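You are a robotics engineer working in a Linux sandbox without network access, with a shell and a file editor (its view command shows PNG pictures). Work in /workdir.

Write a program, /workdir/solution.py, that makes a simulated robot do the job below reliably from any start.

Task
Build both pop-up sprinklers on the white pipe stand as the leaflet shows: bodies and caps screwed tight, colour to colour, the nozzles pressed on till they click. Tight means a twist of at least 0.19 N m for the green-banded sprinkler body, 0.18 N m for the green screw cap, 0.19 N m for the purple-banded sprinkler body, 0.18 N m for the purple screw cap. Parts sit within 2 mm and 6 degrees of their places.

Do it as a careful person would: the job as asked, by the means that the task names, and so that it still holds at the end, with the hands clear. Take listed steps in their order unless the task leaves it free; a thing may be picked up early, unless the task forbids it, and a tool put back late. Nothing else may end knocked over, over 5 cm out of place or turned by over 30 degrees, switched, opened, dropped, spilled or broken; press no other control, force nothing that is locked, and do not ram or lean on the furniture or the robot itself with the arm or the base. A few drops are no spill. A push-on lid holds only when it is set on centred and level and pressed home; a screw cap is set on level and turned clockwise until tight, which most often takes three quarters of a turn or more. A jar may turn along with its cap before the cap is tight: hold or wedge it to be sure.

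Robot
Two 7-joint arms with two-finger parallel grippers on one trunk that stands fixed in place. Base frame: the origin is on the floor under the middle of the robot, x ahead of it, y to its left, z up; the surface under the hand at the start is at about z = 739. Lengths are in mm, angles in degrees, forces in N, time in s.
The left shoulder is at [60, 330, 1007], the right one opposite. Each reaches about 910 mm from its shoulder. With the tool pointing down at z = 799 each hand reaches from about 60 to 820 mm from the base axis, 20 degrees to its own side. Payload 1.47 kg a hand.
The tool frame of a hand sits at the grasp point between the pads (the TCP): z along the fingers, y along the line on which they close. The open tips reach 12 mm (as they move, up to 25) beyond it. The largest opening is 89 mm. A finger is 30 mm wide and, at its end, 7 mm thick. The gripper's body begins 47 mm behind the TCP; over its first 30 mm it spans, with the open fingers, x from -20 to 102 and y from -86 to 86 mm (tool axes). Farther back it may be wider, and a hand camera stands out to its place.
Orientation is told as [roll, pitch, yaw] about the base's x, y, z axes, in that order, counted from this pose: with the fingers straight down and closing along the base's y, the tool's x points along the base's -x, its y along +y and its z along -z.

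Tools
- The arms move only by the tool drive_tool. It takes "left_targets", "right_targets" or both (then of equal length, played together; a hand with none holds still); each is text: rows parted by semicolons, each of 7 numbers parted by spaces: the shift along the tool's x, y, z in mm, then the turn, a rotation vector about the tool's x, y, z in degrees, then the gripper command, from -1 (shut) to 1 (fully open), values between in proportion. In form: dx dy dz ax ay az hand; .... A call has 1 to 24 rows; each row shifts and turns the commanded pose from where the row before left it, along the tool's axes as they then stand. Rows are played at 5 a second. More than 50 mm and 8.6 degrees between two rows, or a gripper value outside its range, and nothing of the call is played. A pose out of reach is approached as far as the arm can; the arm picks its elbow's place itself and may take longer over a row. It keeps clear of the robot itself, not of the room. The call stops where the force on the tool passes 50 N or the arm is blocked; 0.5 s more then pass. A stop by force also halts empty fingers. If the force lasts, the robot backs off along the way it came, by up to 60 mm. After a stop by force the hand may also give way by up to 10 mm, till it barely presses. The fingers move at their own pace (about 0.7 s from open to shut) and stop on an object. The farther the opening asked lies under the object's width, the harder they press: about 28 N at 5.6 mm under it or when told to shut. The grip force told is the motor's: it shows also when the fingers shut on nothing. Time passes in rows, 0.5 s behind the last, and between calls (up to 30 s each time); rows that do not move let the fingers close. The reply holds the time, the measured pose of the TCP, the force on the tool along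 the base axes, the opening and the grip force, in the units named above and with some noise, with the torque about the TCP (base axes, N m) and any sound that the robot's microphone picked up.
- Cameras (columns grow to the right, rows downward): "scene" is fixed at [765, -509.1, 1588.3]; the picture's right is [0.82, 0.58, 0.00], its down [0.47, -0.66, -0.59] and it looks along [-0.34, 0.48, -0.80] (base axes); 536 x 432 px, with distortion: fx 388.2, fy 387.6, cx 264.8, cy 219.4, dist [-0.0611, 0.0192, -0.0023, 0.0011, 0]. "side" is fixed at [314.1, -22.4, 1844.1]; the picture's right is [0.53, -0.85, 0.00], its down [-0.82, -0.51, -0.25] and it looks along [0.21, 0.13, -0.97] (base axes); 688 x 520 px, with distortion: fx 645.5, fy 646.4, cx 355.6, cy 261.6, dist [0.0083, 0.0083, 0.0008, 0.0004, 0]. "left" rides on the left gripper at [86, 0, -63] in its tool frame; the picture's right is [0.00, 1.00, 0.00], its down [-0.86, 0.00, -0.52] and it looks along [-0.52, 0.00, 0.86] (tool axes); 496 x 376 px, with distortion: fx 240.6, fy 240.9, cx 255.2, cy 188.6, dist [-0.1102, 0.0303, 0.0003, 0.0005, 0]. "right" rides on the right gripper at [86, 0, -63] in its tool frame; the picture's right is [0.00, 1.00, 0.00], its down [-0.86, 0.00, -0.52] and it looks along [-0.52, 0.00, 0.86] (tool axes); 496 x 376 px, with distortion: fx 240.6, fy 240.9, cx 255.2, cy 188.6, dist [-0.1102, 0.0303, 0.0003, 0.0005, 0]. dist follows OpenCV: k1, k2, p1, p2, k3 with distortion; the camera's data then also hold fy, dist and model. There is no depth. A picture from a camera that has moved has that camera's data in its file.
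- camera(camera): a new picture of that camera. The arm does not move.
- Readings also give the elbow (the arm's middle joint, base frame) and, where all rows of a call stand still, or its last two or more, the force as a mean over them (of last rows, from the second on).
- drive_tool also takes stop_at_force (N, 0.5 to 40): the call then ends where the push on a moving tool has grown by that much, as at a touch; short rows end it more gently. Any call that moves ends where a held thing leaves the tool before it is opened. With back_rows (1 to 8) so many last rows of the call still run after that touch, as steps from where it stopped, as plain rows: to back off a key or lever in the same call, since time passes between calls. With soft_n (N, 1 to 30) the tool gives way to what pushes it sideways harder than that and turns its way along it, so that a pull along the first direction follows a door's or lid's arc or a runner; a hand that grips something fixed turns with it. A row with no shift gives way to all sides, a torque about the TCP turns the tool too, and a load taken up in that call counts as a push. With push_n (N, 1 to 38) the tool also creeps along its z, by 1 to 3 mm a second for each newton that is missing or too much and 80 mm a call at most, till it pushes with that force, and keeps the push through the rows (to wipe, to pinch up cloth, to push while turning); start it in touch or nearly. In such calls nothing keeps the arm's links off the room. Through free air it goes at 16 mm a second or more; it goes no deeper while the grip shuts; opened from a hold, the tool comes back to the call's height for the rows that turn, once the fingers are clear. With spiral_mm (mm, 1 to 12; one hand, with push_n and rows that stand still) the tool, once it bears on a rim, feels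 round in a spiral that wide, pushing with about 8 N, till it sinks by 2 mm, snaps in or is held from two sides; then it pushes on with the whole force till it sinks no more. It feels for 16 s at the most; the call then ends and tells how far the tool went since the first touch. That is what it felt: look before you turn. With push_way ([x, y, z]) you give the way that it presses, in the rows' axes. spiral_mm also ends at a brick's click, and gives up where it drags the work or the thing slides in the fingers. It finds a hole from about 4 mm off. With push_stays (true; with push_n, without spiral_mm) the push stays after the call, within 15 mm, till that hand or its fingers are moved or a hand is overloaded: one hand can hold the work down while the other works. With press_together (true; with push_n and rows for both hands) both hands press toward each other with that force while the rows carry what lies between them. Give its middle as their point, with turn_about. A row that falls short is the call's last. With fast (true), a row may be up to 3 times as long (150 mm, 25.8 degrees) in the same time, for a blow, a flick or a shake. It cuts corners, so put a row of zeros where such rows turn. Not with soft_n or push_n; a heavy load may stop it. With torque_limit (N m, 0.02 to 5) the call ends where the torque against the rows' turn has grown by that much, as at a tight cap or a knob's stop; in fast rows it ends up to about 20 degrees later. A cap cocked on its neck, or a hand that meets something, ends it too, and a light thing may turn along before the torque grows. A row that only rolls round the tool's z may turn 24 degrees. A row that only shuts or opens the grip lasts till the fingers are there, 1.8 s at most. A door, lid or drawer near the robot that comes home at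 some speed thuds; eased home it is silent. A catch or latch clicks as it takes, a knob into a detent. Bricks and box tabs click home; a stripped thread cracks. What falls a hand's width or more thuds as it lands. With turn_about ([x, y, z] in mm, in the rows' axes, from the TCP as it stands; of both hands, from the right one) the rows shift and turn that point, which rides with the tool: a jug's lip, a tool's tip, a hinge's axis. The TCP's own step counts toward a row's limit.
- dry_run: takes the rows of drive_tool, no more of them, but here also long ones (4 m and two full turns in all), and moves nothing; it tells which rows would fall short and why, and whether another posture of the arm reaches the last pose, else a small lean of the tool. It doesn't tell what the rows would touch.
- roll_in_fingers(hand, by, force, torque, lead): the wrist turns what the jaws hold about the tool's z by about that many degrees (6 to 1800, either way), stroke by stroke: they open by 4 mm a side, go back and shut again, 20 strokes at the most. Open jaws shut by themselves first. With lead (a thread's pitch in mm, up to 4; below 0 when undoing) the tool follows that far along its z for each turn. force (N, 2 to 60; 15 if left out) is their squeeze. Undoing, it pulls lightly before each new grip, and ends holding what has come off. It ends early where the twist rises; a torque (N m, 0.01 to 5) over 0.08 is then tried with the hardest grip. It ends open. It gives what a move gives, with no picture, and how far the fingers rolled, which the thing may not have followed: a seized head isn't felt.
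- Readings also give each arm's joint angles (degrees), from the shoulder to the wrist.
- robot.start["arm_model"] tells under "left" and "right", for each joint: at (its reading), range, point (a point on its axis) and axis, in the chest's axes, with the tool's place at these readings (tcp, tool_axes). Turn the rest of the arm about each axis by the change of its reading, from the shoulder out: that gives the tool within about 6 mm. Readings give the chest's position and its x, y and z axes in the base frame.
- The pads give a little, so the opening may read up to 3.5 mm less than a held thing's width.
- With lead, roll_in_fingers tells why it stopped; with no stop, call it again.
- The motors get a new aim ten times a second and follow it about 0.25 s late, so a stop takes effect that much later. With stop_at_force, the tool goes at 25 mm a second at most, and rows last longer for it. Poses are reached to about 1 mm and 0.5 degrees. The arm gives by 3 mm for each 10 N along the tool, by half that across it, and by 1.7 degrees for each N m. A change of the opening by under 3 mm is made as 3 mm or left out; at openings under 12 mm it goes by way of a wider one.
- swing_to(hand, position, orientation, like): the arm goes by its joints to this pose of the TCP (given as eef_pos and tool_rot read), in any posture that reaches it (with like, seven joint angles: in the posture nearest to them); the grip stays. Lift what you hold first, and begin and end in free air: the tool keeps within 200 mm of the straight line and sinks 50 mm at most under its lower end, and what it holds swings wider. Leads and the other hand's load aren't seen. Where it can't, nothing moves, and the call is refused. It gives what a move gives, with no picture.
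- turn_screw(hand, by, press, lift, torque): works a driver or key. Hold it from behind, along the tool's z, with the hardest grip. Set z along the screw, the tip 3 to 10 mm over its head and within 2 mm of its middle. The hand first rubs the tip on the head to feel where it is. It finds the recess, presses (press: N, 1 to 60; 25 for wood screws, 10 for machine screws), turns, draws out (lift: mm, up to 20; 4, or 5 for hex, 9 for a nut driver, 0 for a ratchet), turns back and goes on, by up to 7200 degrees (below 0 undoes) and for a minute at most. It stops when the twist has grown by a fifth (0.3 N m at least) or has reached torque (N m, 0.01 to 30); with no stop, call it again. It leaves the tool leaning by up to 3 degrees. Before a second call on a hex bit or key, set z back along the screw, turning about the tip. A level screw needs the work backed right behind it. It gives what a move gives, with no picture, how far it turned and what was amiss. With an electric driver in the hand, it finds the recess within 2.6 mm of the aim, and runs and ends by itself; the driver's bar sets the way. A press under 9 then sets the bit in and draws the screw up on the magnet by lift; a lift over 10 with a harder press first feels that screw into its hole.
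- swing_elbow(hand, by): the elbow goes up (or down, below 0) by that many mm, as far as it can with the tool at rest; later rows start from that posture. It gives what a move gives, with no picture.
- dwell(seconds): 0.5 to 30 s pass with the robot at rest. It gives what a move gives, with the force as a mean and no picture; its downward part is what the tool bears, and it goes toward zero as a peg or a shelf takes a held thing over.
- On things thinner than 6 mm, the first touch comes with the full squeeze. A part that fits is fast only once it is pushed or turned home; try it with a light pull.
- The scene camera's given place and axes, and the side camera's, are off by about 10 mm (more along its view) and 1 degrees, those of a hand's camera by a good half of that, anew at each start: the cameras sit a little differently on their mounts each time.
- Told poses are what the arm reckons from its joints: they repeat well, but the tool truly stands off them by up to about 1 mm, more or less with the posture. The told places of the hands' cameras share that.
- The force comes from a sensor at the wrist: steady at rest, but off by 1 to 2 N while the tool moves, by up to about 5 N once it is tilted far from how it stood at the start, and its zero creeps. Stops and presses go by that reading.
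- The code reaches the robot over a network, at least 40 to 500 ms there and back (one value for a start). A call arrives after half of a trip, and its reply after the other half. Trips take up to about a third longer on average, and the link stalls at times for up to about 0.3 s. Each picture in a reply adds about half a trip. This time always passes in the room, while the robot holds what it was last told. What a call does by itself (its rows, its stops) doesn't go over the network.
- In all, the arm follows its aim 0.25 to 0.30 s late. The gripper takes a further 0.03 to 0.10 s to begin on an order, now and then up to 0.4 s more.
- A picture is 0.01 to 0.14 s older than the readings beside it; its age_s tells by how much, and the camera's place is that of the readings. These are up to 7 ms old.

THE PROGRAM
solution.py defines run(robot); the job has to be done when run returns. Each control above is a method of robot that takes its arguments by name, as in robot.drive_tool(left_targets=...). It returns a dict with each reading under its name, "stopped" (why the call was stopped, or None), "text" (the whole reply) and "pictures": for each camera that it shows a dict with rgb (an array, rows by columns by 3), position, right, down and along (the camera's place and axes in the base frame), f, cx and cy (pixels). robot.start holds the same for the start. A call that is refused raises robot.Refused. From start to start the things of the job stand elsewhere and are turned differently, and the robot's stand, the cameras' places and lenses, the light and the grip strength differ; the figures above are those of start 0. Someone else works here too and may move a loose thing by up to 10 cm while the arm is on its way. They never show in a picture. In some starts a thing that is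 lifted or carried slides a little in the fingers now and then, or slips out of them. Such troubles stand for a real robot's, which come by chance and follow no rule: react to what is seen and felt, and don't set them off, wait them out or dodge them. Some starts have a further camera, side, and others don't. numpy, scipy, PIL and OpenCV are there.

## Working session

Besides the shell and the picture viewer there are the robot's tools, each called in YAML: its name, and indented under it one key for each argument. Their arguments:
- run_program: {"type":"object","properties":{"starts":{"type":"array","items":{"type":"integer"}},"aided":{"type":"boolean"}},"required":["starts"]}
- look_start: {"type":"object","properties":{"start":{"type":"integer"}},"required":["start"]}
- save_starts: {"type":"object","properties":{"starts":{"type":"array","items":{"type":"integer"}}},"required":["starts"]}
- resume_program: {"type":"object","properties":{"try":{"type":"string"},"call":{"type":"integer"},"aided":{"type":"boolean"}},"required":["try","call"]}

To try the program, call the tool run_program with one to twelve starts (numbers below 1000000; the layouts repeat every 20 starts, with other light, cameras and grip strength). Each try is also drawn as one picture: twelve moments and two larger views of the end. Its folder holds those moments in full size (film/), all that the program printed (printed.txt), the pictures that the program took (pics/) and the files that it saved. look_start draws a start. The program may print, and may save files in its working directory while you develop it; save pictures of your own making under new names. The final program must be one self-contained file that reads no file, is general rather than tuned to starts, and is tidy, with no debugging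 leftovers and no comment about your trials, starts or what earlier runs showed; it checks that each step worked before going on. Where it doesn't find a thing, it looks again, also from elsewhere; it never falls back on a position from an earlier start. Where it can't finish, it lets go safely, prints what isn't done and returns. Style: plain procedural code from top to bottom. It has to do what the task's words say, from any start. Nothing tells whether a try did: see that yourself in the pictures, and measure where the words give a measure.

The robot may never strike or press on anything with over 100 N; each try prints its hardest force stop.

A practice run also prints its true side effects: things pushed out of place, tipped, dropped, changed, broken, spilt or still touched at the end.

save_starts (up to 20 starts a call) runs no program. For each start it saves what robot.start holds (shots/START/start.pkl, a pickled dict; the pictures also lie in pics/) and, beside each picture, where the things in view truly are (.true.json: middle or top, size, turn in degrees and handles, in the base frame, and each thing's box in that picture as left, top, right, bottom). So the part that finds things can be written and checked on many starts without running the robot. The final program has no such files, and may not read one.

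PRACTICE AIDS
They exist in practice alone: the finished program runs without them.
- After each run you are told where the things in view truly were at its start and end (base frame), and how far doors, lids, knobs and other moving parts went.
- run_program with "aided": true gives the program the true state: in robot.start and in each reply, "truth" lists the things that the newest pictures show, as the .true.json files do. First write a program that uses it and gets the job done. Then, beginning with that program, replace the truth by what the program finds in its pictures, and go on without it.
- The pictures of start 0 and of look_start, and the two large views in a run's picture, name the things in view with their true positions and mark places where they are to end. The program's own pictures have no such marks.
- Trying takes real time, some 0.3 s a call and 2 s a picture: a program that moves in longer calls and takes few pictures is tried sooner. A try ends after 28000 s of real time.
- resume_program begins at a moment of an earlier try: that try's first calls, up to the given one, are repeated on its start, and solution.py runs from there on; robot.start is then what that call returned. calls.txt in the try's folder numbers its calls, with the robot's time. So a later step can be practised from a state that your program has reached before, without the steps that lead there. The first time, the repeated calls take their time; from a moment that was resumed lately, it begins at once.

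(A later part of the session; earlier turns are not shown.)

```bash
cd /workdir && wc -l src/*.py && cat build.sh && cat src/f_survey.py
```

```text
   32 src/a_head.py
  152 src/b_model.py
  317 src/c_motion.py
  193 src/d_vision.py
  180 src/e_search.py
  229 src/f_survey.py
  211 src/g_plan.py
  411 src/h_work.py
   38 src/z_dev.py
 1763 total
#!/bin/bash
cd /workdir
if [ "$1" = final ]; then cat src/[a-y]_*.py | grep -v '#DEV' > solution.py; else cat src/[a-z]_*.py $1 > solution.py; fi
python3 -c "import solution" && wc -l solution.py


# ---------------------------------------------------------------- keeping track of the table

# Where the left hand looks from, as x, y, yaw and tilt; the right one mirrors it.
LOOKOUTS = [(640, 470, 15, 31), (640, 150, 0, 31), (400, 160, 0, 31), (370, 160, -165, 15), (400, 480, 0, 31),
            (370, 480, 165, 15)]
SEARCH_ORDER = ('body', 'cap', 'nozzle', 'stem', 'seal', 'holder', 'spring', 'filter')


def lookouts(hand, shift=0):
    return [np.array([x - shift, (y + 2 * shift) * SIDE[hand], 1070, yaw * SIDE[hand], 0, tilt], float)
            for x, y, yaw, tilt in LOOKOUTS]


def calibrate(hand):
    """Finds how the hand's camera sits on its mount, against another background if need be."""
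    results = []
    for pose in lookouts(hand):
        travel(hand, pose)
        grip(hand, 20)
        narrow = take_view(hand)
        grip(hand, WIDE_OPEN)
        views = [take_view(hand), narrow]
        results.append((*mount_from_fingers(views), views))
        if results[-1][1] > 0.88:
            break
    log('mount', hand, [(result[0].round(2), result[1].round(2)) for result in results])  #DEV
    world.mount[hand], _, world.finger_views[hand] = max(results, key=lambda result: result[1])


def adjust(views):
    """Refines the cameras' mounts and the table's height till the fingers and the solid things fit in all views."""
    def mount(view, values):
        return values[6 * HANDS.index(view.hand):][:6]

    def fingers(view, values):
        return axes(view.pose), view.pose[:3], mount(view, values) - ROUNDED_EDGES

    def resting(view, index, values):
        thing, (x, y, yaw) = things[index], values[13 + 3 * index:][:3]
        return spin('z', yaw) @ thing.turn, np.r_[thing.foot[:2] + [x, y], values[12] + thing.rest[0]], mount(view, values)

    things = [world.stand] + [thing for thing in world.loose if thing.kind.role in SEARCH_ORDER[:5]]
    sightings = 6 * [(*finger_sighting(view)[:2], partial(fingers, view)) for view in sum(world.finger_views.values(), [])]
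    sightings += [(view, partial(outline, thing.kind.rods), partial(resting, view, index))
                  for view in views for index, thing in enumerate(things)]
    start = np.r_[world.mount['left'], world.mount['right'], world.stand.foot[2], np.zeros(3 * len(things))]
    values, _ = fit(sightings, start, np.full(len(start), 3), (3, 3, 2, 2, 1.5, 1.5))
    log('adjust', (values - start)[:13].round(2))  #DEV
    world.mount, world.table = dict(zip(HANDS, values[:12].reshape(2, 6))), values[12]
    for index, thing in enumerate(things):
        thing.turn, thing.foot, _ = resting(views[0], index, values)


def obstacle_points(without=None):
    boxes = np.argwhere(world.clutter[::4, ::4]) * 4 * CELL + CORNER
    return np.vstack([np.c_[boxes, np.full(len(boxes), world.table + height)] for height in (40, 100)]
                     + [skin(thing) for thing in (world.stand, world.leaflet, *world.loose) if thing and thing is not without])


def find_stand(views):
    stands = search(stand_kind(), (0, 0), layers(views), np.ones(CELLS, bool), 4)
    return max((rated(stand, views, (5, 5, 10, 0.01, 0.01, 3)) for stand in stands), key=lambda stand: stand.merit)


def layers(views):
    return cache(partial(colour_layer, views))


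def table_only(view):
    """Blanks the floor, the leaflet and the sprinklers out of a view's colours."""
    masked = changed(view, free=cv2.fillPoly(np.zeros_like(view.free), [np.int32(project(view, world.rim))], 1))
    for thing in (world.leaflet, *map(post, POSTS)):
        cover(masked, skin(thing))
    colours_of(view)[masked.free == 0] = 0
    return view


def post(colour, shown=SEATS):
    """A post of the stand with the parts on it, as a thing."""
    return changed(world.stand, kind=make_kind('post', [((0, 0, 0), UP, stack(colour, shown))]),
                   foot=np.r_[placed(world.stand, (POSTS[colour], 0, 0))[:2], world.table])


def loose_kinds(role):
    if role == 'holder':
        return [world.props.holder] * 2
    return [world.kit[colour][role] for colour in POSTS if role not in world.fitted[colour]]


def matches(role, views, layer, region=True, propped=False):
    """For each loose thing of a role, its best matches at the places that the known things leave free, or on them."""
    known = [thing for thing in (world.stand, *world.loose) if (role, thing.kind.role) != ('spring', 'holder')]
    vacant, found = (world.top if propped else vacant_cells(known)) & region, {}
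    for name, kind in {kind.name: kind for kind in loose_kinds(role)}.items():
        rests = kind.rests + (kind.propped if propped else [])
        things = [thing for rest in rests for thing in search(kind, rest, layer, vacant, 4)]
        least = min(max(thing.score for thing in things) - 0.25, 0.35)
        found[name] = [rated(thing, views) for thing in things if thing.score > least]
    dev.found = sum(found.values(), [])  #DEV
    return [found[kind.name] for kind in loose_kinds(role)]


def best_apart(choices):
    """One good match from each list, no two of them in one place, with the highest merit in all."""
    picks = [[thing for thing in things if thing and thing.merit > 0.8] for things in product(*[some + [None] for some in choices])]
    return max((things for things in picks if len(things) < 2 or KDTree(skin(things[0])).query(skin(things[1]))[0].mean() > 12),
               key=lambda things: sum(thing.merit for thing in things))


def find_all(role, views, layer):
    """The loose things of a role.  One that is missing is sought apart from its twin, and then on top of other things."""
    choices, found = [[] for _ in loose_kinds(role)], []
    for propped in (False, False, True):
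        if len(found) < len(choices):
            more = matches(role, views, layer, vacant_cells([world.leaflet, *found]), propped)
            choices = [old + new for old, new in zip(choices, more)]
            found = best_apart(choices)
    return found


def survey():
    """Looks over the whole table, each time from other places, and finds everything on it."""
    views = []
    for hand in HANDS:
        if hand not in world.finger_views:
            calibrate(hand)
        for pose in lookouts(hand, (0, 30, -20)[world.surveys % 3]):
            if posture(hand, pose) is not None:
                views.append(look_from(hand, pose))
        world.tone[hand] = table_tone([view for view in views if view.hand == hand])
    world.stand = find_stand(views)
    if not world.surveys:
        adjust(views)
    layer = layers(views)
    table, = search(world.props.table, (0, 0), layer, np.ones(CELLS, bool))
    world.rim = placed(table, np.r_[border(1390, 5, 375), border(-1390, 745, 375)])
    top = footprint(world.rim)
    world.leaflet, = search(world.props.leaflet, (0, 0), layer, ndimage.minimum_filter(top, 30))
    top &= ~footprint(skin(world.leaflet))
    views = [table_only(view) for view in views]
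    layer = layers(views)
    world.clutter = ndimage.maximum_filter(ndimage.minimum_filter((layer(0)[COLOURS.index('bare')] < 100) & top, 20), 34)
    world.top, world.loose = ndimage.maximum_filter(top, 9), []
    for role in SEARCH_ORDER:
        world.loose += find_all(role, views, layer)
        [dev_found('survey', thing) for thing in world.loose if thing.kind.role == role]  #DEV
    if len(world.loose) < sum(len(loose_kinds(role)) for role in SEARCH_ORDER): log('MISSING, found', [thing.kind.name for thing in world.loose])  #DEV
    unknown = (layer(0)[COLOURS.index('any')] > 150) & (free_room() > 9)
    world.clutter |= ndimage.maximum_filter(ndimage.minimum_filter(unknown, 2), 8)
    if not world.surveys:
        adjust(views)
    log('table', round(world.table, 1), 'stand', world.stand.foot.round(1), round(world.stand.score, 2), round(world.stand.support, 2))  #DEV
    world.surveys, world.doubt, world.post_views = world.surveys + 1, False, []


def find(kind, colour):
    """The loose part of that kind that lies nearest to the post of that colour."""
    for _ in range(4):
        found = [thing for thing in world.loose if thing.kind is kind]
        if found and not world.doubt:
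            return min(found, key=lambda thing: norm(thing.foot - post(colour).foot) - norm(thing.foot - world.stand.foot))
        survey()
    raise RuntimeError(f'the {kind.name} is nowhere to be seen')


def viewpoints(hand, target, yaw):
    """Two poses at a safe height that see the target from different sides, the last one near that yaw."""
    obstacles, poses = obstacle_points(), []
    for tilt, turn, rise in product((0, 15, -15, 30, 45), range(-180, 180, 30), (0, 60)):
        pose = np.array([0., 0, 0, yaw + turn, 0, tilt])
        ahead, _, along = axes(pose).T
        line = target - 35 * ahead * bool(world.load)
        pose[:3] = line + along * (safe_height(world.load) + rise - line[2]) / along[2]
        if room(hand, pose, opening_of(hand) if world.load else WIDE_OPEN, obstacles, world.load) > 18:
            poses.append((abs(tilt) + rise / 2, pose[:3] + 86 * ahead - 63 * along, pose))
    if not poses:
        raise Retry(f'the {hand} hand cannot look there')
    _, camera, last = min(poses, key=lambda option: option[0] + abs(option[2][3] - yaw) / 10)
    return min(poses, key=lambda option: option[0] - min(norm(option[1] - camera), 145))[2], last


def look(hand):
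    """A picture in which the fingers and their load count as hidden."""
    view = cover_fingers(take_view(hand))
    if load_of(hand):
        follow_load(view)
        cover(view, placed(carried(), world.load.kind.bulk * [1.2, 1.2, 1]))
    return view


def look_from(hand, pose):
    travel(hand, pose)
    if not load_of(hand) and world.opening[hand] < WIDE_OPEN:
        grip(hand, WIDE_OPEN)
    return look(hand)


def presence(thing, views):
    """How much of a thing's place is not bare in the best of the views; 1 if none of them sees that place."""
    colour = COLOURS.index('wood' if thing.kind.role in ('holder', 'spring') else 'any')
    samples = [lookup(colours_of(view), project(view, skin(thing))).mean(0) for view in views]
    return max((sample[colour] / sample[-1] for sample in samples if sample[-1] > 0.4), default=1)


def inspect(hand, target, yaw):
    """Two views of a place, after making sure that the things round it still are where they were."""
    views = [look_from(hand, pose) for pose in viewpoints(hand, target, yaw)]
    near = [thing for thing in (world.stand, *world.loose) if norm((thing.foot - target)[:2]) < 250]
    log('  near', min([(round(float(presence(thing, views)), 2), thing.kind.name) for thing in near], default=0))  #DEV
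    for thing in near:
        if presence(thing, views) < 0.3:
            world.doubt = True
            world.loose = [other for other in world.loose if other is not thing]
            raise Retry(f'the {thing.kind.name} is not where it was')
    return views


def inspect_post(hand, colour, yaw):
    """Two views of the top of a post, in which the stand is found anew, since work on it may shift it."""
    views = inspect(hand, post(colour).foot + stack_height(colour) * UP, yaw)
    before = world.stand  #DEV
    world.stand = found_anew(world.stand, views)
    log('  stand', (world.stand.foot - before.foot).round(1), round(world.stand.merit, 2))  #DEV
    if world.stand.merit < 0.9:
        world.doubt = True
        raise Retry('the stand is not where it was')
    return views
```

```bash
cd /workdir && cat src/a_head.py src/b_model.py
```

```text
"""Builds the two pop-up sprinklers on the pipe stand.

Lengths are in mm, angles in degrees, forces in N and torques in N m.  A hand's pose is the
vector [x, y, z, yaw, lean, tilt]: yaw is where its camera side points, tilt lifts that side,
and lean tips the line on which the fingers close.  A part's pose is its foot and its axis.
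"""
from contextlib import suppress
from functools import cache, partial
from itertools import product
from types import SimpleNamespace

import cv2
import numpy as np
from numpy.linalg import norm
from scipy import ndimage
from scipy.spatial import KDTree
from scipy.spatial.distance import cdist
from scipy.spatial.transform import Rotation

HANDS = ('left', 'right')
SIDE = {'left': 1, 'right': -1}
SHOULDER = {hand: np.array([60., 330. * SIDE[hand], 1007.]) for hand in HANDS}
PARKED = {hand: np.array([450., 605 * SIDE[hand], 1090, 35 * SIDE[hand], 0, 0]) for hand in HANDS}
WRIST = np.array([-76, 0, 246.8])
WIDE_OPEN = 88.7
UP = np.array([0., 0., 1.])

world = SimpleNamespace()


class Retry(Exception):
    """Things are not as expected, so the step has to begin again."""


# ---------------------------------------------------------------- the kit

# The parts of a sprinkler in the leaflet's order, and how high over the table their feet come to sit.
SEATS = {'post': 0, 'body': 42, 'stem': 58, 'spring': 61.5, 'seal': 121, 'cap': 118, 'filter': 136.5, 'nozzle': 150.4}
STEPS = list(SEATS)[1:]
TALLER = {'green': 0, 'purple': 35}
TIGHT = 0.19


# Every part is a stack of tubes: (outer radius, bore radius, from, to, colour).
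def body_tubes(length, colour):
    return [(18.2, 10.4, 0, 20, 'dark'), (18.2, 0, 20, 44, colour), (18.2, 0, 44, length - 10, 'dark'),
            (17.85, 16.25, length - 10, length, 'dark')]


def stem_tubes(length):
    return [(15, 0, 1, 3, 'grey'), (8.3, 0, 3, length - 7, 'grey'), (7, 4.8, length - 7, length, 'grey')]


def spring_tubes(length):
    return [(11.2, 9.4, 0, 1, 'wire'), (11.2, 0, 1, length - 1, 'wire'), (11.2, 9.4, length - 1, length, 'wire')]


def cap_tubes(colour):
    return [(22.75, 19, 0.5, 15.8, colour), (21.06, 12.53, 17.9, 18, colour)]


def nozzle_tubes(colour):
    return [(10.25, 7.6, 0, 11.4, colour), (10.25, 0, 11.4, 13.4, colour), (10.25, 0, 13.4, 16.3, colour),
            (9.5, 2.25, 16.9, 17, colour)]


SEAL_TUBES = [(15.5, 8.9, 0, 6, 'light'), (18, 0, 6, 8, 'light'), (12, 8.9, 8, 14, 'light')]
FILTER_TUBES = [(3, 0, 0, 0.1, 'wire'), (4.3, 0, 3, 20, 'wire'), (6.7, 3.15, 20, 22, 'white')]

# The stand as rods (foot, axis, tubes) about the middle between its posts.
POSTS = {'green': -60., 'purple': 60.}
CROSS_PIPE = [(16, 0, -82, -58, 'dark'), (13.4, 0, -58, -26, 'light'), (16.3, 0, -26, 26, 'light'),
              (13.4, 0, 26, 58, 'light'), (16, 0, 58, 82, 'dark')]
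MAIN_PIPE = [(16.3, 0, -86, -36, 'light'), (13.4, 0, -36, 36, 'light'), (16.3, 0, 36, 86, 'light')]
PIPES = [((0, 0, 16.4), (1, 0, 0), MAIN_PIPE), ((-115, 0, 16.4), (0, 1, 0), CROSS_PIPE),
         ((115, 0, 16.4), (0, 1, 0), CROSS_PIPE + [(7.5, 0, 82, 112, 'yellow')])]
HOLDER_RODS = [((-30, 0, 12), UP, [(8, 0, 0, 26, 'wood')]), ((30, 0, 12), UP, [(9, 5, 0, 12, 'grey')]),
               *[((0, y, 12), (1, 0, 0), [(0, 0, -60, 0, 'wood'), (0, 0, 0, 60, 'wood')]) for y in (-25, 25)],
               *[((x, 0, 12), (0, 1, 0), [(0, 0, -25, 25, 'wood')]) for x in (-60, 60)]]


def post_tubes(colour):
    return [(17, 0, 34, 42, colour), (9.86, 0, 42, 50.8, 'grey'), (8, 6.08, 52.9, 53, 'grey')]


# Edges of a finger that its camera sees, from the pad's face and the tip: start, end, sample count.
FINGER_EDGES = [((13, 2.5, 1), (13, 6, 1), 5), ((16.24, 6.8, -4), (16.24, 6.8, -14), 8),
                ((9, 0, -1.43), (-9, 0, -1.43), 10), ((-14.08, 0, -7), (-14.08, 0, -28), 14),
                ((7, 8.8, -10.38), (7, 11.5, -10.38), 3), ((8.06, 13.85, -18), (8.06, 13.85, -33), 10)]
# A camera's mount, found from these sharp edges, is corrected by this for the rounding of the real ones.
ROUNDED_EDGES = (0, 0.63, -0.25, 0.35, 0, 0)


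def rod_patches(rods):
    """Points just under the outer skin of the tubes, with their colour."""
    patches = []
    for foot, axis, tubes in rods:
        for radius, _, low, high, colour in tubes:
            ring = spin('z', np.arange(0, 360, 30))[:, :, 0] * (radius - 1.5)
            rings = [ring + height * UP for height in np.arange(high, low, -6)
                     if not any(other[0] > radius and other[2] < height < other[3] for other in tubes)]
            if radius and colour and rings:
                patches.append((np.vstack(rings) @ frame_along(axis).T + foot, colour))
    return patches


def sheet(width, front, back):
    """Points of a rectangle whose front and back edges are given as (y, z)."""
    across, along = grid(0.5, 1 / int(6 + width / 20), 2).T
    return np.c_[across * width, np.outer(0.5 - along, front) + np.outer(0.5 + along, back)]


def border(width, front, back):
    """Points along the sides and the front of a level rectangle."""
    corners = [(-width / 2, back, 0), (-width / 2, front, 0), (width / 2, front, 0), (width / 2, back, 0)]
    return np.vstack([np.linspace(start, end, 100) for start, end in zip(corners, corners[1:])])


def make_kind(name, rods=(), sheets=(), **more):
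    patches = rod_patches(rods) + list(sheets)
    return SimpleNamespace(**{'name': name, 'role': name.split()[-1], 'rods': rods, 'patches': patches,
                              'bulk': np.vstack([points for points, _ in patches]), 'rests': [(0, 0)], 'propped': [],
                              'yaws': range(0, 360, 4), 'around': None, 'unlike': 'any', **more})


def part_kind(name, tubes, holds):
    """A part, with the heights at which it is gripped when it is upright, lying and upside down.

    Its rests, as height of the foot and pitch of the axis, are upright, lying, and on a holder or upside down.
    After a fall it may also be propped up by something else.
    """
    profile = np.array([(radius, height) for radius, _, low, high, _ in tubes for height in (low, high)])
    radius, length = profile.max(0)
    pitches = np.radians(np.arange(181))
    feet = (profile @ [np.sin(pitches), -np.cos(pitches)]).max(0)
    lying = 81 + np.argmin((feet + length / 2 * np.cos(pitches))[81:100])
    rests = [(0, 0), (feet[lying], lying), (12, 0) if 'spring' in name else (length, 180)]
    propped = [(feet[pitch], pitch) for pitch in (20, 66, 78, 102, 114)] + [(12, 0), (feet[lying] + 12, lying)]
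    return make_kind(name, [((0, 0, 0), UP, tubes)], tubes=tubes, radius=radius, length=length, holds=holds,
                     rests=rests, propped=propped)


def make_kit():
    """For each colour, the kinds of its parts by their role."""
    shared, kit = [part_kind('seal', SEAL_TUBES, (14.3, 8, 8)), part_kind('filter', FILTER_TUBES, (20, 20, 6))], {}
    for colour, size, tip in (('green', 'short', 'yellow'), ('purple', 'tall', 'red')):
        extra = TALLER[colour]
        kinds = [part_kind('post', post_tubes(colour), ()),
                 part_kind(f'{colour} body', body_tubes(85 + extra, colour), (65.5 + extra, 65.5 + extra, 8)),
                 part_kind(f'{size} stem', stem_tubes(99 + extra), (85.5 + extra, 85.5 + extra, 8)),
                 part_kind(f'{size} spring', spring_tubes(59.5 + extra), (55 + extra, 55 + extra, 8)),
                 part_kind(f'{colour} cap', cap_tubes(colour), (8.5, 16, 2)),
                 part_kind(f'{tip} nozzle', nozzle_tubes(tip), (9.5, 17, -1))]
        kit[colour] = {kind.role: kind for kind in kinds + shared}
    return kit


def make_props():
    on_top, off_top = (np.vstack([border(1400 - 2 * way * gap, way * gap, 750) for gap in (4, 15, 40)]) for way in (1, -1))
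    return SimpleNamespace(
        table=make_kind('table', sheets=[(on_top, 'bare')], around=off_top, unlike='bare', yaws=np.arange(-115, -65, 0.5)),
        leaflet=make_kind('leaflet', sheets=[(sheet(410, (5, 6), (40, 55)), 'light')],
                          bulk=sheet(430, (-2, 0), (193, 270)), around=border(440, -7, 0), yaws=range(-140, -40)),
        holder=make_kind('holder', HOLDER_RODS, [(sheet(110, (-20, 12), (20, 12)), 'wood')],
                         bulk=np.r_[sheet(122, (-26, 12), (26, 12)), sheet(76, (-8, 38), (8, 38))],
                         around=np.r_[border(140, -35, 35), border(140, 35, -35)], unlike='wood'))


def seat(colour, role):
    return SEATS[role] + TALLER[colour] * (SEATS[role] > 100)


def stack(colour, shown=SEATS):
    """The tubes of a post and of the parts on it; those not shown have no colour and only hide the others."""
    return [(outer, inner, low + seat(colour, role), high + seat(colour, role), role in shown and tint)
            for role in world.fitted[colour] for outer, inner, low, high, tint in world.kit[colour][role].tubes]


def stack_height(colour):
    return max(tube[3] for tube in stack(colour))


def stand_kind():
    return make_kind('stand', PIPES + [((x, 0, 0), UP, stack(colour)) for colour, x in POSTS.items()])
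```

```bash
cd /workdir && cat src/c_motion.py src/d_vision.py
```

```text
# ---------------------------------------------------------------- reach and clearance

def wrap(angle):
    return (angle + 180) % 360 - 180


def heading(vector):
    return np.degrees(np.arctan2(vector[1], vector[0]))


def spin(axis, angle):
    """Rotation matrices about the x, y or z axis."""
    return Rotation.from_rotvec(np.multiply.outer(np.radians(angle), np.eye(3)['xyz'.index(axis)])).as_matrix()


def axes(pose):
    return Rotation.from_euler('ZXY', [pose[3], pose[4], -pose[5]], degrees=True).as_matrix() * [1, -1, -1]


def shifted(pose, shift):
    return pose + np.r_[shift, 0, 0, 0]


def reading(hand, name):
    return np.array(world.readings[f'{hand}_{name}'], float)


def hand_pose(hand):
    told = Rotation.from_euler('xyz', reading(hand, 'tool_rot'), degrees=True).as_matrix()
    angles = Rotation.from_matrix(told * [-1, -1, 1]).as_euler('ZXY', degrees=True)
    return np.r_[reading(hand, 'eef_pos'), angles * [1, 1, -1]]


def opening_of(hand):
    return float(reading(hand, 'gripper_width'))


def load_of(hand):
    return world.load if world.load and world.load.hand == hand else None


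def to_polar(hand, pose):
    """A pose as the shoulder sees it: distance, bearing, height, yaw from that bearing, lean, tilt."""
    away = pose[:2] - SHOULDER[hand][:2]
    return np.r_[norm(away), heading(away), pose[2], wrap(pose[3] - heading(away)), pose[4:]]


def from_polar(hand, polar):
    place = SHOULDER[hand] + polar[0] * spin('z', polar[1])[:, 0]
    return np.r_[place[:2], polar[2], polar[1] + polar[3], polar[4:]]


def posture(hand, pose):
    """Joint angles with the elbow up and no joint near its limit, or None if there are none."""
    roll = to_polar(hand, pose)[3]
    q7 = np.tile(np.arange(-72, 73, 3.) - roll, 2)
    branch = np.repeat([1, -1], len(q7) // 2)
    wrist = (axes(pose) * [-1, -1, 1]) @ spin('z', -q7)
    span = pose[:3] - wrist @ WRIST - SHOULDER[hand]
    bend = ((span ** 2).sum(1) - 297.67 ** 2 - 351.16 ** 2) / (2 * 297.67 * 351.16)
    q4 = 22.91 + np.degrees(np.arccos(np.clip(bend, -1, 1)))
    in_forearm = spin('y', -q4) @ [52.5, 0, 293] + [-77.5, 0, 342.5]
    in_wrist = np.einsum('nij,ni->nj', wrist, span)
    flex = in_forearm[:, 2] / np.hypot(in_wrist[:, 0], in_wrist[:, 2])
    q6 = wrap(heading([in_wrist[:, 2], -in_wrist[:, 0]]) + branch * np.degrees(np.arccos(np.clip(flex, -1, 1))))
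    forearm = wrist @ spin('y', -q6)
    q5 = wrap(180 * (in_forearm[:, 0] < 0) - heading(np.einsum('nij,ni->jn', forearm, span)))
    upper = forearm @ spin('z', -q5) @ spin('y', -q4)
    sign = np.where(upper[:, 2, 0] <= 0, 1, -1)
    q2 = sign * np.degrees(np.arccos(np.clip(upper[:, 2, 2], -1, 1)))
    joints = np.c_[heading(sign * upper[:, :2, 2].T), q2, heading(sign * upper[:, 2, :2].T * [[-1], [1]]), q4, q5, q6, q7]
    elbow_drop = abs(upper[:, 2, 1])
    fine = ((abs(flex) < 1) & (elbow_drop < 0.5) & (q4 > 36) & (q4 < 166)
            & (abs(q5) < 110) & (q6 > -60) & (q6 < 165) & (abs(q7) < 163))
    if abs(roll) > 166 or not fine.any():
        return None
    best = joints[fine][np.argmin((elbow_drop + abs(q5) / 300)[fine])]
    best[::2] *= -SIDE[hand]
    return best


def tip_length(opening):
    """How far the finger tips reach beyond the TCP."""
    return np.sqrt(55 ** 2 - (opening / 2 - 8.9) ** 2) - 30.04


def hand_boxes(opening):
    """Low and high corners of boxes around one half of the hand, in its own axes, finger first."""
    pad, tip = opening / 2, tip_length(opening)
    return np.array([[[-15, pad, tip - 12], [16.5, pad + 7.5, tip + 1]],
                     [[-15, pad, tip - 58], [16.5, pad + 15, tip - 10]],
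                     [[-20, 0, -80], [20, pad + 42, tip - 57]],
                     [[-40, 0, -175], [40, 66, -74]],
                     [[20, 0, -110], [103, 22, -47]],
                     [[-55, 0, -300], [55, 55, -175]]])


def ground_gaps(pose, opening):
    """Height of each of the hand's boxes over the table."""
    rise = axes(pose)[2]
    rise[1] = -abs(rise[1])
    return pose[2] + (hand_boxes(opening) * rise).min(1).sum(1) - world.table


def clearance(pose, opening, obstacles, load=None):
    """Least distance from the hand, and from the part that it carries, to the obstacle points."""
    local = (obstacles - pose[:3]) @ axes(pose)
    local = local[(abs(local - [0, 0, -90]) < [170, 140, 260]).all(1)]
    boxes = hand_boxes(opening)
    folded = np.c_[local[:, 0], abs(local[:, 1]), local[:, 2]][:, None]
    beyond = np.maximum(boxes[:, 0] - folded, folded - boxes[:, 1])
    gap = (norm(np.maximum(beyond, 0), axis=2) + np.minimum(beyond.max(2), 0)).min(initial=40)
    if load is not None:
        along = (local - load.foot) @ load.turn[:, 2]
        aside = norm(np.cross(local - load.foot, load.turn[:, 2]), axis=1) - load.kind.radius
        past = np.maximum(-along, along - load.kind.length)
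        gap = np.hypot(np.maximum(aside, 0), np.maximum(past, 0)).min(initial=gap)
    return min(gap, ground_gaps(pose, opening)[2:].min())


def room(hand, pose, opening, obstacles, load=None):
    """The clearance of the hand and the forearm; far below zero where the arm cannot or must not go.

    The wrist's housing stands out sideways, so it hangs lower the more the hand is tilted.
    """
    joints = posture(hand, pose)
    if joints is None or SIDE[hand] * pose[1] < -280:
        return -99
    wrist = (axes(pose) * [-1, -1, 1]) @ spin('z', SIDE[hand] * joints[6])
    forearm = pose[:3] - (WRIST + np.outer([0, 70, 140], spin('y', -joints[5])[:, 2])) @ wrist.T
    if forearm[0, 0] < 215 and SIDE[hand] * forearm[0, 1] < 0:
        return -99
    around = min(cdist(obstacles, forearm).min(initial=200), forearm[0, 2] - world.table + 20)
    return min(clearance(pose, opening, obstacles, load), around - 60 - abs(pose[5]))


def sweep(hand, start, end, step=35):
    """Poses, a row apart, that lead round the shoulder from one polar pose to another."""
    change = abs(end - start)
    way = norm([change[0], np.radians(change[1]) * max(start[0], end[0]), change[2]])
    turn = abs((end - start)[[1, 3]].sum()) + change[4:].sum()
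    return [from_polar(hand, polar) for polar in np.linspace(start, end, int(max(way / step, turn / 8.3)) + 2)]


def raised(hand, polar, height, level):
    """That polar pose lifted to a height, pointing down if asked, and drawn in as far as the reach needs."""
    polar = np.r_[polar[:2], max(polar[2], height), polar[3], polar[4:] * (not level)]
    for distance in np.linspace(polar[0], 470, 16):
        polar[0] = distance
        if posture(hand, from_polar(hand, polar)) is not None:
            break
    return polar


def hover(load):
    """The gap to keep under a load, which may slide in the fingers."""
    return 12 + 0.15 * load.kind.length


def safe_height(load):
    """How high the TCP goes for the fingers and their load to pass over all parts, wherever these stand."""
    tallest = max(135, *map(stack_height, POSTS))
    return world.table + tallest + max(45, norm(load.foot) + hover(load) + 5 if load else 0)


def access(hand, pose, opening, obstacles, load=None):
    """The least room at a pose and on the way down to it."""
    least, end = room(hand, pose, opening, obstacles, load), to_polar(hand, pose)
    if least < 0:
        return least
    way = sweep(hand, raised(hand, end, safe_height(load), False), end)[:-1]
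    return min(least, *(room(hand, step, opening, obstacles, load) for step in way))


def route(hand, goal):
    """The ends of the legs of the lowest way up, across and down that keeps clear of everything known."""
    obstacles, options = obstacle_points(), []
    start, end = to_polar(hand, hand_pose(hand)), to_polar(hand, goal)
    for height in safe_height(load_of(hand)) + np.arange(0, 200, 30):
        corners = [raised(hand, start, height, False), raised(hand, start, height, True),
                   raised(hand, end, height, True), raised(hand, end, height, False), end]
        spare = min(clearance(pose, opening_of(hand), obstacles, load_of(hand)) - 18
                    for pair in zip(corners, corners[1:4]) for pose in sweep(hand, *pair))
        options.append((spare, corners))
        if spare >= 0:
            break
    return max(options, key=lambda option: option[0])[1]


# ---------------------------------------------------------------- moving

def drive(hand, poses, **options):
    """Plays one row for each step from pose to pose, beginning where the hand stands; tells if they were cut short."""
    command = np.clip(2 * world.opening[hand] / WIDE_OPEN - 1, -1, 1)
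    rows = []
    for before, after in zip(poses, poses[1:]):
        turn = Rotation.from_matrix(axes(before).T @ axes(after)).as_rotvec(degrees=True)
        row = np.r_[(after - before)[:3] @ axes(before), turn, command]
        rows.append(' '.join(f'{value:.3f}' for value in row))
    for first in range(0, len(rows), 24):
        reply = world.robot.drive_tool(**{f'{hand}_targets': ';'.join(rows[first:first + 24])}, **options)
        world.readings.update(reply)
        world.clicked |= 'snap' in reply['text'] or 'click' in reply['text']
        dev_drive(hand, reply, options)  #DEV
        check_hold()
        if reply['stopped']:
            return True
    return False


def check_hold():
    if world.load and opening_of(world.load.hand) < world.load.width - 5:
        name, world.load, world.doubt = world.load.kind.name, None, True
        raise Retry(f'the {name} has left the fingers')


def move(hand, goal, step=30, **options):
    """Goes to a near pose in a straight line."""
    start = hand_pose(hand)
    change = np.r_[goal[:3] - start[:3], wrap(goal[3:] - start[3:])]
    count = int(max(norm(change[:3]) / step, abs(change[3:]).sum() / 8)) + 1
    return drive(hand, np.linspace(start, start + change, count + 1), **options)


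def nudge(hand, shift, step=30):
    move(hand, shifted(hand_pose(hand), shift), step)


def tare(hand):
    world.tare = [reading(hand, 'ft_force'), reading(hand, 'ft_torque')] @ axes(hand_pose(hand))


def felt(hand):
    """The force and the torque on the tool since it was tared."""
    return [reading(hand, 'ft_force'), reading(hand, 'ft_torque')] - world.tare @ axes(hand_pose(hand)).T


def settle(hand, goal, tolerance):
    """Takes out what the finger tips, or the foot of their load, miss a pose by, unless they touch something."""
    point = world.load.foot if world.load else 20 * UP
    for _ in range(8):
        here = hand_pose(hand)
        miss = (goal - here)[:3] + (axes(goal) - axes(here)) @ point
        if norm(miss * [1, 1, 0.6]) < tolerance or norm(felt(hand)[0]) > 3:
            break
        nudge(hand, 0.6 * miss)


def grip(hand, opening):
    world.opening[hand] = min(opening, WIDE_OPEN)
    drive(hand, [hand_pose(hand)] * 2)
    return opening_of(hand)


def swing(hand, goal):
    """Goes to a pose in free air by the joints, which also brings the arm into its usual posture."""
    angles = Rotation.from_matrix(axes(goal) * [-1, 1, -1]).as_euler('xyz', degrees=True)
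    joints = posture(hand, goal)
    if joints is not None:
        with suppress(world.robot.Refused):
            world.readings.update(world.robot.swing_to(hand=hand, position=goal[:3].tolist(),
                                                       orientation=angles.tolist(), like=joints.tolist()))
    check_hold()
    return arrived(hand, goal)


def arrived(hand, goal):
    miss = hand_pose(hand) - goal
    return norm(miss[:3]) < 6 and norm(wrap(miss[3:])) < 3


def follow_route(hand, goal):
    """Goes up, across and down to a pose; tells whether the hand got there."""
    for corner in route(hand, goal):
        for _ in range(4):
            if not arrived(hand, from_polar(hand, corner)):
                drive(hand, sweep(hand, to_polar(hand, hand_pose(hand)), corner))
        if not arrived(hand, from_polar(hand, corner)):
            log('FELL SHORT', hand, from_polar(hand, corner).round(), hand_pose(hand).round(), reading(hand, 'joint angles'), world.readings['stopped'])  #DEV
            return False
    return True


def park(hand):
    """Takes the hand aside, where the upper arm stands upright and can unwind without moving the hand."""
    if arrived(hand, PARKED[hand]):
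        return
    follow_route(hand, PARKED[hand])
    if hand_pose(hand)[2] < safe_height(load_of(hand)) - 10 or not swing(hand, PARKED[hand]):
        raise Retry(f'the {hand} arm did not get aside')


def wound_up(hand):
    """Whether the shoulder or the forearm has turned nearly to its limit."""
    return abs(reading(hand, 'joint angles')[[0, 4]]).max() > 140


def travel(hand, goal):
    """Takes the hand to any pose, after the other one has gone aside."""
    park(HANDS[hand == 'left'])
    if not follow_route(hand, goal) or wound_up(hand):
        log('UNWIND', reading(hand, 'joint angles'))  #DEV
        park(hand)
        swing(hand, from_polar(hand, raised(hand, to_polar(hand, goal), PARKED[hand][2], True)))
        if not follow_route(hand, goal):
            raise Retry(f'the {hand} arm did not get there')


def carry(goal):
    """Takes the load to a pose, gently and low over the table where there is such a way."""
    hand, corners = world.load.hand, low_way(world.load, goal)
    park(HANDS[hand == 'left'])
    drive(hand, [hand_pose(hand)] + [pose for leg in zip(corners, corners[1:]) for pose in sweep(hand, *leg, 12)[1:]])
    if not arrived(hand, goal) or wound_up(hand):
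        log('HIGH CARRY', len(corners))  #DEV
        travel(hand, goal)

# ---------------------------------------------------------------- cameras and outlines

def make_view(hand, shot):
    return SimpleNamespace(hand=hand, image=shot['rgb'].astype(np.float32), place=np.array(shot['position']),
                           turn=np.c_[shot['right'], shot['down'], shot['along']], lens=shot['dist'],
                           focal=np.array([shot['f'], shot['fy']]), middle=np.array([shot['cx'], shot['cy']]),
                           pose=hand_pose(hand), opening=opening_of(hand),
                           free=np.ones(shot['rgb'].shape[:2], np.uint8), colours=None)


def take_view(hand):
    world.readings.update(world.robot.dwell(seconds=0.5))
    check_hold()
    reply = world.robot.camera(camera=hand)
    dev_view(hand, reply)  #DEV
    return make_view(hand, reply['pictures'][hand])


def eye(view):
    return view.place + view.turn @ world.mount[view.hand][:3]


def project(view, points, mount=None):
    """Pixels of points in the base frame; mount is the camera's shift and turn from its told place."""
    mount = world.mount[view.hand] if mount is None else mount
    seen = ((points - view.place) @ view.turn - mount[:3]) @ cv2.Rodrigues(np.radians(mount[3:]))[0]
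    flat = seen[..., :2] / np.maximum(seen[..., 2:], 5)
    k1, k2, p1, p2, k3 = view.lens
    square = np.minimum(flat[..., :1] ** 2 + flat[..., 1:] ** 2, 3)
    stretch = 1 + square * (k1 + square * (k2 + square * k3)) + 2 * flat @ [[p2], [p1]]
    return (flat * stretch + square * [p2, p1]) * view.focal + view.middle


def cover(view, points):
    """Marks the pixels behind a convex body as hidden."""
    hull = cv2.convexHull(project(view, points).round().astype(np.int32))
    cv2.fillConvexPoly(view.free, hull, 0)
    cv2.polylines(view.free, [hull], True, 0, 5)


def cover_fingers(view):
    for box, side in product(hand_boxes(view.opening)[:3], (1, -1)):
        box = np.maximum(box, [-99, view.opening / 2, -99])
        cover(view, np.array(list(product(*box.T))) * [1, side, 1] @ axes(view.pose).T + view.pose[:3])
    view.free[:3] = view.free[-45:] = view.free[:, :3] = view.free[:, -3:] = 0
    return view


def lookup(image, pixels):
    index = np.clip(pixels + 0.5, 0, [image.shape[1] - 1, image.shape[0] - 1]).astype(int)
    return image[index[..., 1], index[..., 0]]


def frame_along(axis):
    """A rotation whose z is that axis and whose y is level."""
    return spin('z', heading(axis)) @ spin('y', np.degrees(np.arccos(np.clip(axis[2], -1, 1))))


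def rod_outline(tubes, viewer):
    """Points and tangents of the rims and flanks of a stack of tubes that the viewer can see."""
    ring = spin('z', np.arange(3.75, 360, 7.5))
    points, tangents = [], []
    for outer, inner, low, high, _ in filter(lambda tube: tube[4], tubes):
        for radius, height in product({outer, inner} - {0}, (low, high)):
            points.append(ring[:, :, 0] * radius + height * UP)
            tangents.append(ring[:, :, 1])
        spread = np.degrees(np.arccos(outer / max(norm(viewer[:2]), outer)))
        heights = np.linspace(low, high, int(min(high - low, 20)) + 2)[1:-1, None]
        for flank in spin('z', heading(viewer) + np.array([spread, -spread]))[:, :, 0]:
            points.append(flank * outer + heights * UP)
            tangents.append(np.ones_like(heights) * UP)
    points, tangents = np.vstack(points), np.vstack(tangents)
    rays = viewer - points
    run = (rays[:, :2] ** 2).sum(1) + 1e-9
    nearest = -(points * rays)[:, :2].sum(1) / run
    visible = np.ones(len(points), bool)
    for outer, _, low, high, _ in tubes:
        half = np.sqrt(np.maximum(nearest ** 2 - ((points[:, :2] ** 2).sum(1) - (0.99 * outer) ** 2) / run, 0))
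        slab = np.sort(([low + 0.04, high - 0.04] - points[:, 2:]) / (rays[:, 2:] + 1e-9))
        visible &= np.minimum(nearest + half, slab[:, 1]) <= np.maximum(np.maximum(nearest - half, slab[:, 0]), 0)
    return points[visible], tangents[visible]


def outline(rods, viewer):
    pieces = []
    for foot, axis, tubes in rods:
        turn = frame_along(axis)
        points, tangents = rod_outline(tubes, (viewer - foot) @ turn)
        pieces.append([points @ turn.T + foot, tangents @ turn.T])
    return np.concatenate(pieces, axis=1)


def finger_outline(opening):
    pieces = []
    for (start, end, count), side in product(FINGER_EDGES[:6 if opening < 55 else 4], (1, -1)):
        points = (np.linspace(start, end, count) + [0, opening / 2, tip_length(opening)]) * [1, side, 1]
        pieces.append([points, np.gradient(points, axis=0)])
    return np.concatenate(pieces, axis=1)


def nearest_edges(view, pixels, normals, reach):
    """How far along each normal the likeliest edge lies, and how strong it is."""
    steps = np.arange(-reach - 1.5, reach + 1.51, 0.5)
    profile = 0
    for aside in (-1, 0, 1):
        line = (pixels + aside * normals[:, ::-1] * [-1, 1])[:, None] + steps[:, None] * normals[:, None]
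        profile += cv2.remap(view.image, line.astype(np.float32), None, cv2.INTER_CUBIC, borderMode=cv2.BORDER_REPLICATE)
    slope = norm(profile[:, 3:] - profile[:, :-3], axis=2) / 7.8
    before, here, after, steps = slope[:, :-2], slope[:, 1:-1], slope[:, 2:], steps[2:-3] + 0.25
    merit = (here >= before) * (here > after) * (here > 2) * np.sqrt(here) * np.exp(-(steps / reach) ** 2)
    best = np.arange(len(pixels)), merit.argmax(1)
    between = 0.25 * (before - after)[best] / np.minimum((before - 2 * here + after)[best], -1e-6)
    return steps[best[1]] + np.clip(between, -0.25, 0.25), here[best] * (merit[best] > 0)


def edge_normals(view, points, tangents, mount=None):
    along = project(view, points + 0.1 * tangents, mount) - project(view, points, mount)
    return along[:, ::-1] * [1, -1] / (norm(along, axis=1, keepdims=True) + 1e-12)


def edge_votes(view, points, tangents, shifts):
    """How well an outline lies on the picture's edges at each of many shifts."""
    rise, run = np.gradient(cv2.GaussianBlur(np.sqrt(view.image), (0, 0), 1.2), axis=(0, 1))
    normals, votes = edge_normals(view, points, tangents), np.zeros(len(shifts))
    for point, normal in zip(points, normals):
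        if lookup(view.free, project(view, point)):
            pixels = project(view, point + shifts)
            votes += np.sqrt(norm(lookup(run, pixels) * normal[0] + lookup(rise, pixels) * normal[1], axis=1))
    return votes


def grid(half, step, size):
    """Points round zero, a step apart, in so many dimensions."""
    return np.array(list(product(np.arange(-half, half + step / 2, step), repeat=size)))


def fit(sightings, start, spread, reaches):
    """Changes the values till the outlines lie on the edges in the pictures.

    A sighting is a view, a function that gives an outline as a viewer sees it, and a function that
    turns the values into that outline's turn and origin and the camera's mount.  Returns the
    values and, for each sighting, the share of its outline that lies on an edge.
    """
    def pixels_of(view, place, points, values):
        turn, origin, mount = place(values)
        return project(view, points @ turn.T + origin, mount)

    start, spread = np.array(start, float), np.array(spread, float)
    values, nudges = start.copy(), np.eye(len(start)) * 0.01
    for reach in reaches:
        slopes, misses, weights, support = [np.zeros((0, len(start)))], [[]], [[]], []
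        for view, shape, place in sightings:
            turn, origin, mount = place(values)
            points, tangents = shape((eye(view) - origin) @ turn)
            pixels = pixels_of(view, place, points, values)
            free = lookup(view.free, pixels) > 0
            if free.sum() < max(12, 0.25 * len(free)):
                support.append(np.nan)
                continue
            points, pixels = points[free], pixels[free]
            normals = edge_normals(view, points @ turn.T + origin, tangents[free] @ turn.T, mount)
            miss, strength = nearest_edges(view, pixels, normals, reach)
            slopes.append(np.transpose([((pixels_of(view, place, points, values + nudge) - pixels) * normals).sum(1)
                                        for nudge in nudges]) / 0.01)
            misses.append(miss)
            weights.append(np.minimum(strength / 10, 1))
            support.append(np.mean(np.minimum(strength / 5, 1) * (abs(miss) < 0.8)))
        slopes, misses, weights = np.vstack(slopes), np.concatenate(misses), np.concatenate(weights)
        change = np.zeros(len(start))
        for _ in range(6):
            trust = slopes.T * weights ** 2 / (1 + ((misses - slopes @ change) / (0.22 * reach)) ** 2)
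            change = np.linalg.solve(trust @ slopes + np.diag(spread ** -2), trust @ misses + (start - values) / spread ** 2)
        values += change
    return values, np.array(support)


def finger_sighting(view):
    shape = finger_outline(view.opening)
    view.free[:3] = view.free[-3:] = view.free[:, :3] = view.free[:, -3:] = 0
    return view, lambda viewer: shape, lambda mount: (axes(view.pose), view.pose[:3], mount)


def mount_from_fingers(views):
    """Where a hand's camera sits on its mount, from the fingers that it sees, and how well they fit."""
    sightings, shifts, votes = [finger_sighting(view) for view in views], grid(21, 1.5, 3) * [1, 1, 1.5], 0
    for view in views:
        points, tangents = finger_outline(view.opening) @ axes(view.pose).T
        votes += edge_votes(view, points + view.pose[:3], tangents, -shifts @ view.turn.T)
    fits = [fit(sightings, np.r_[shift, 0, 0, 0], [10, 10, 20, 1, 1, 1], (5, 4, 3, 2, 2))
            for shift in shifts[np.argsort(-votes)[:8]]]
    mount, support = max(fits, key=lambda result: result[1].mean())
    return mount + ROUNDED_EDGES, support.mean()
```

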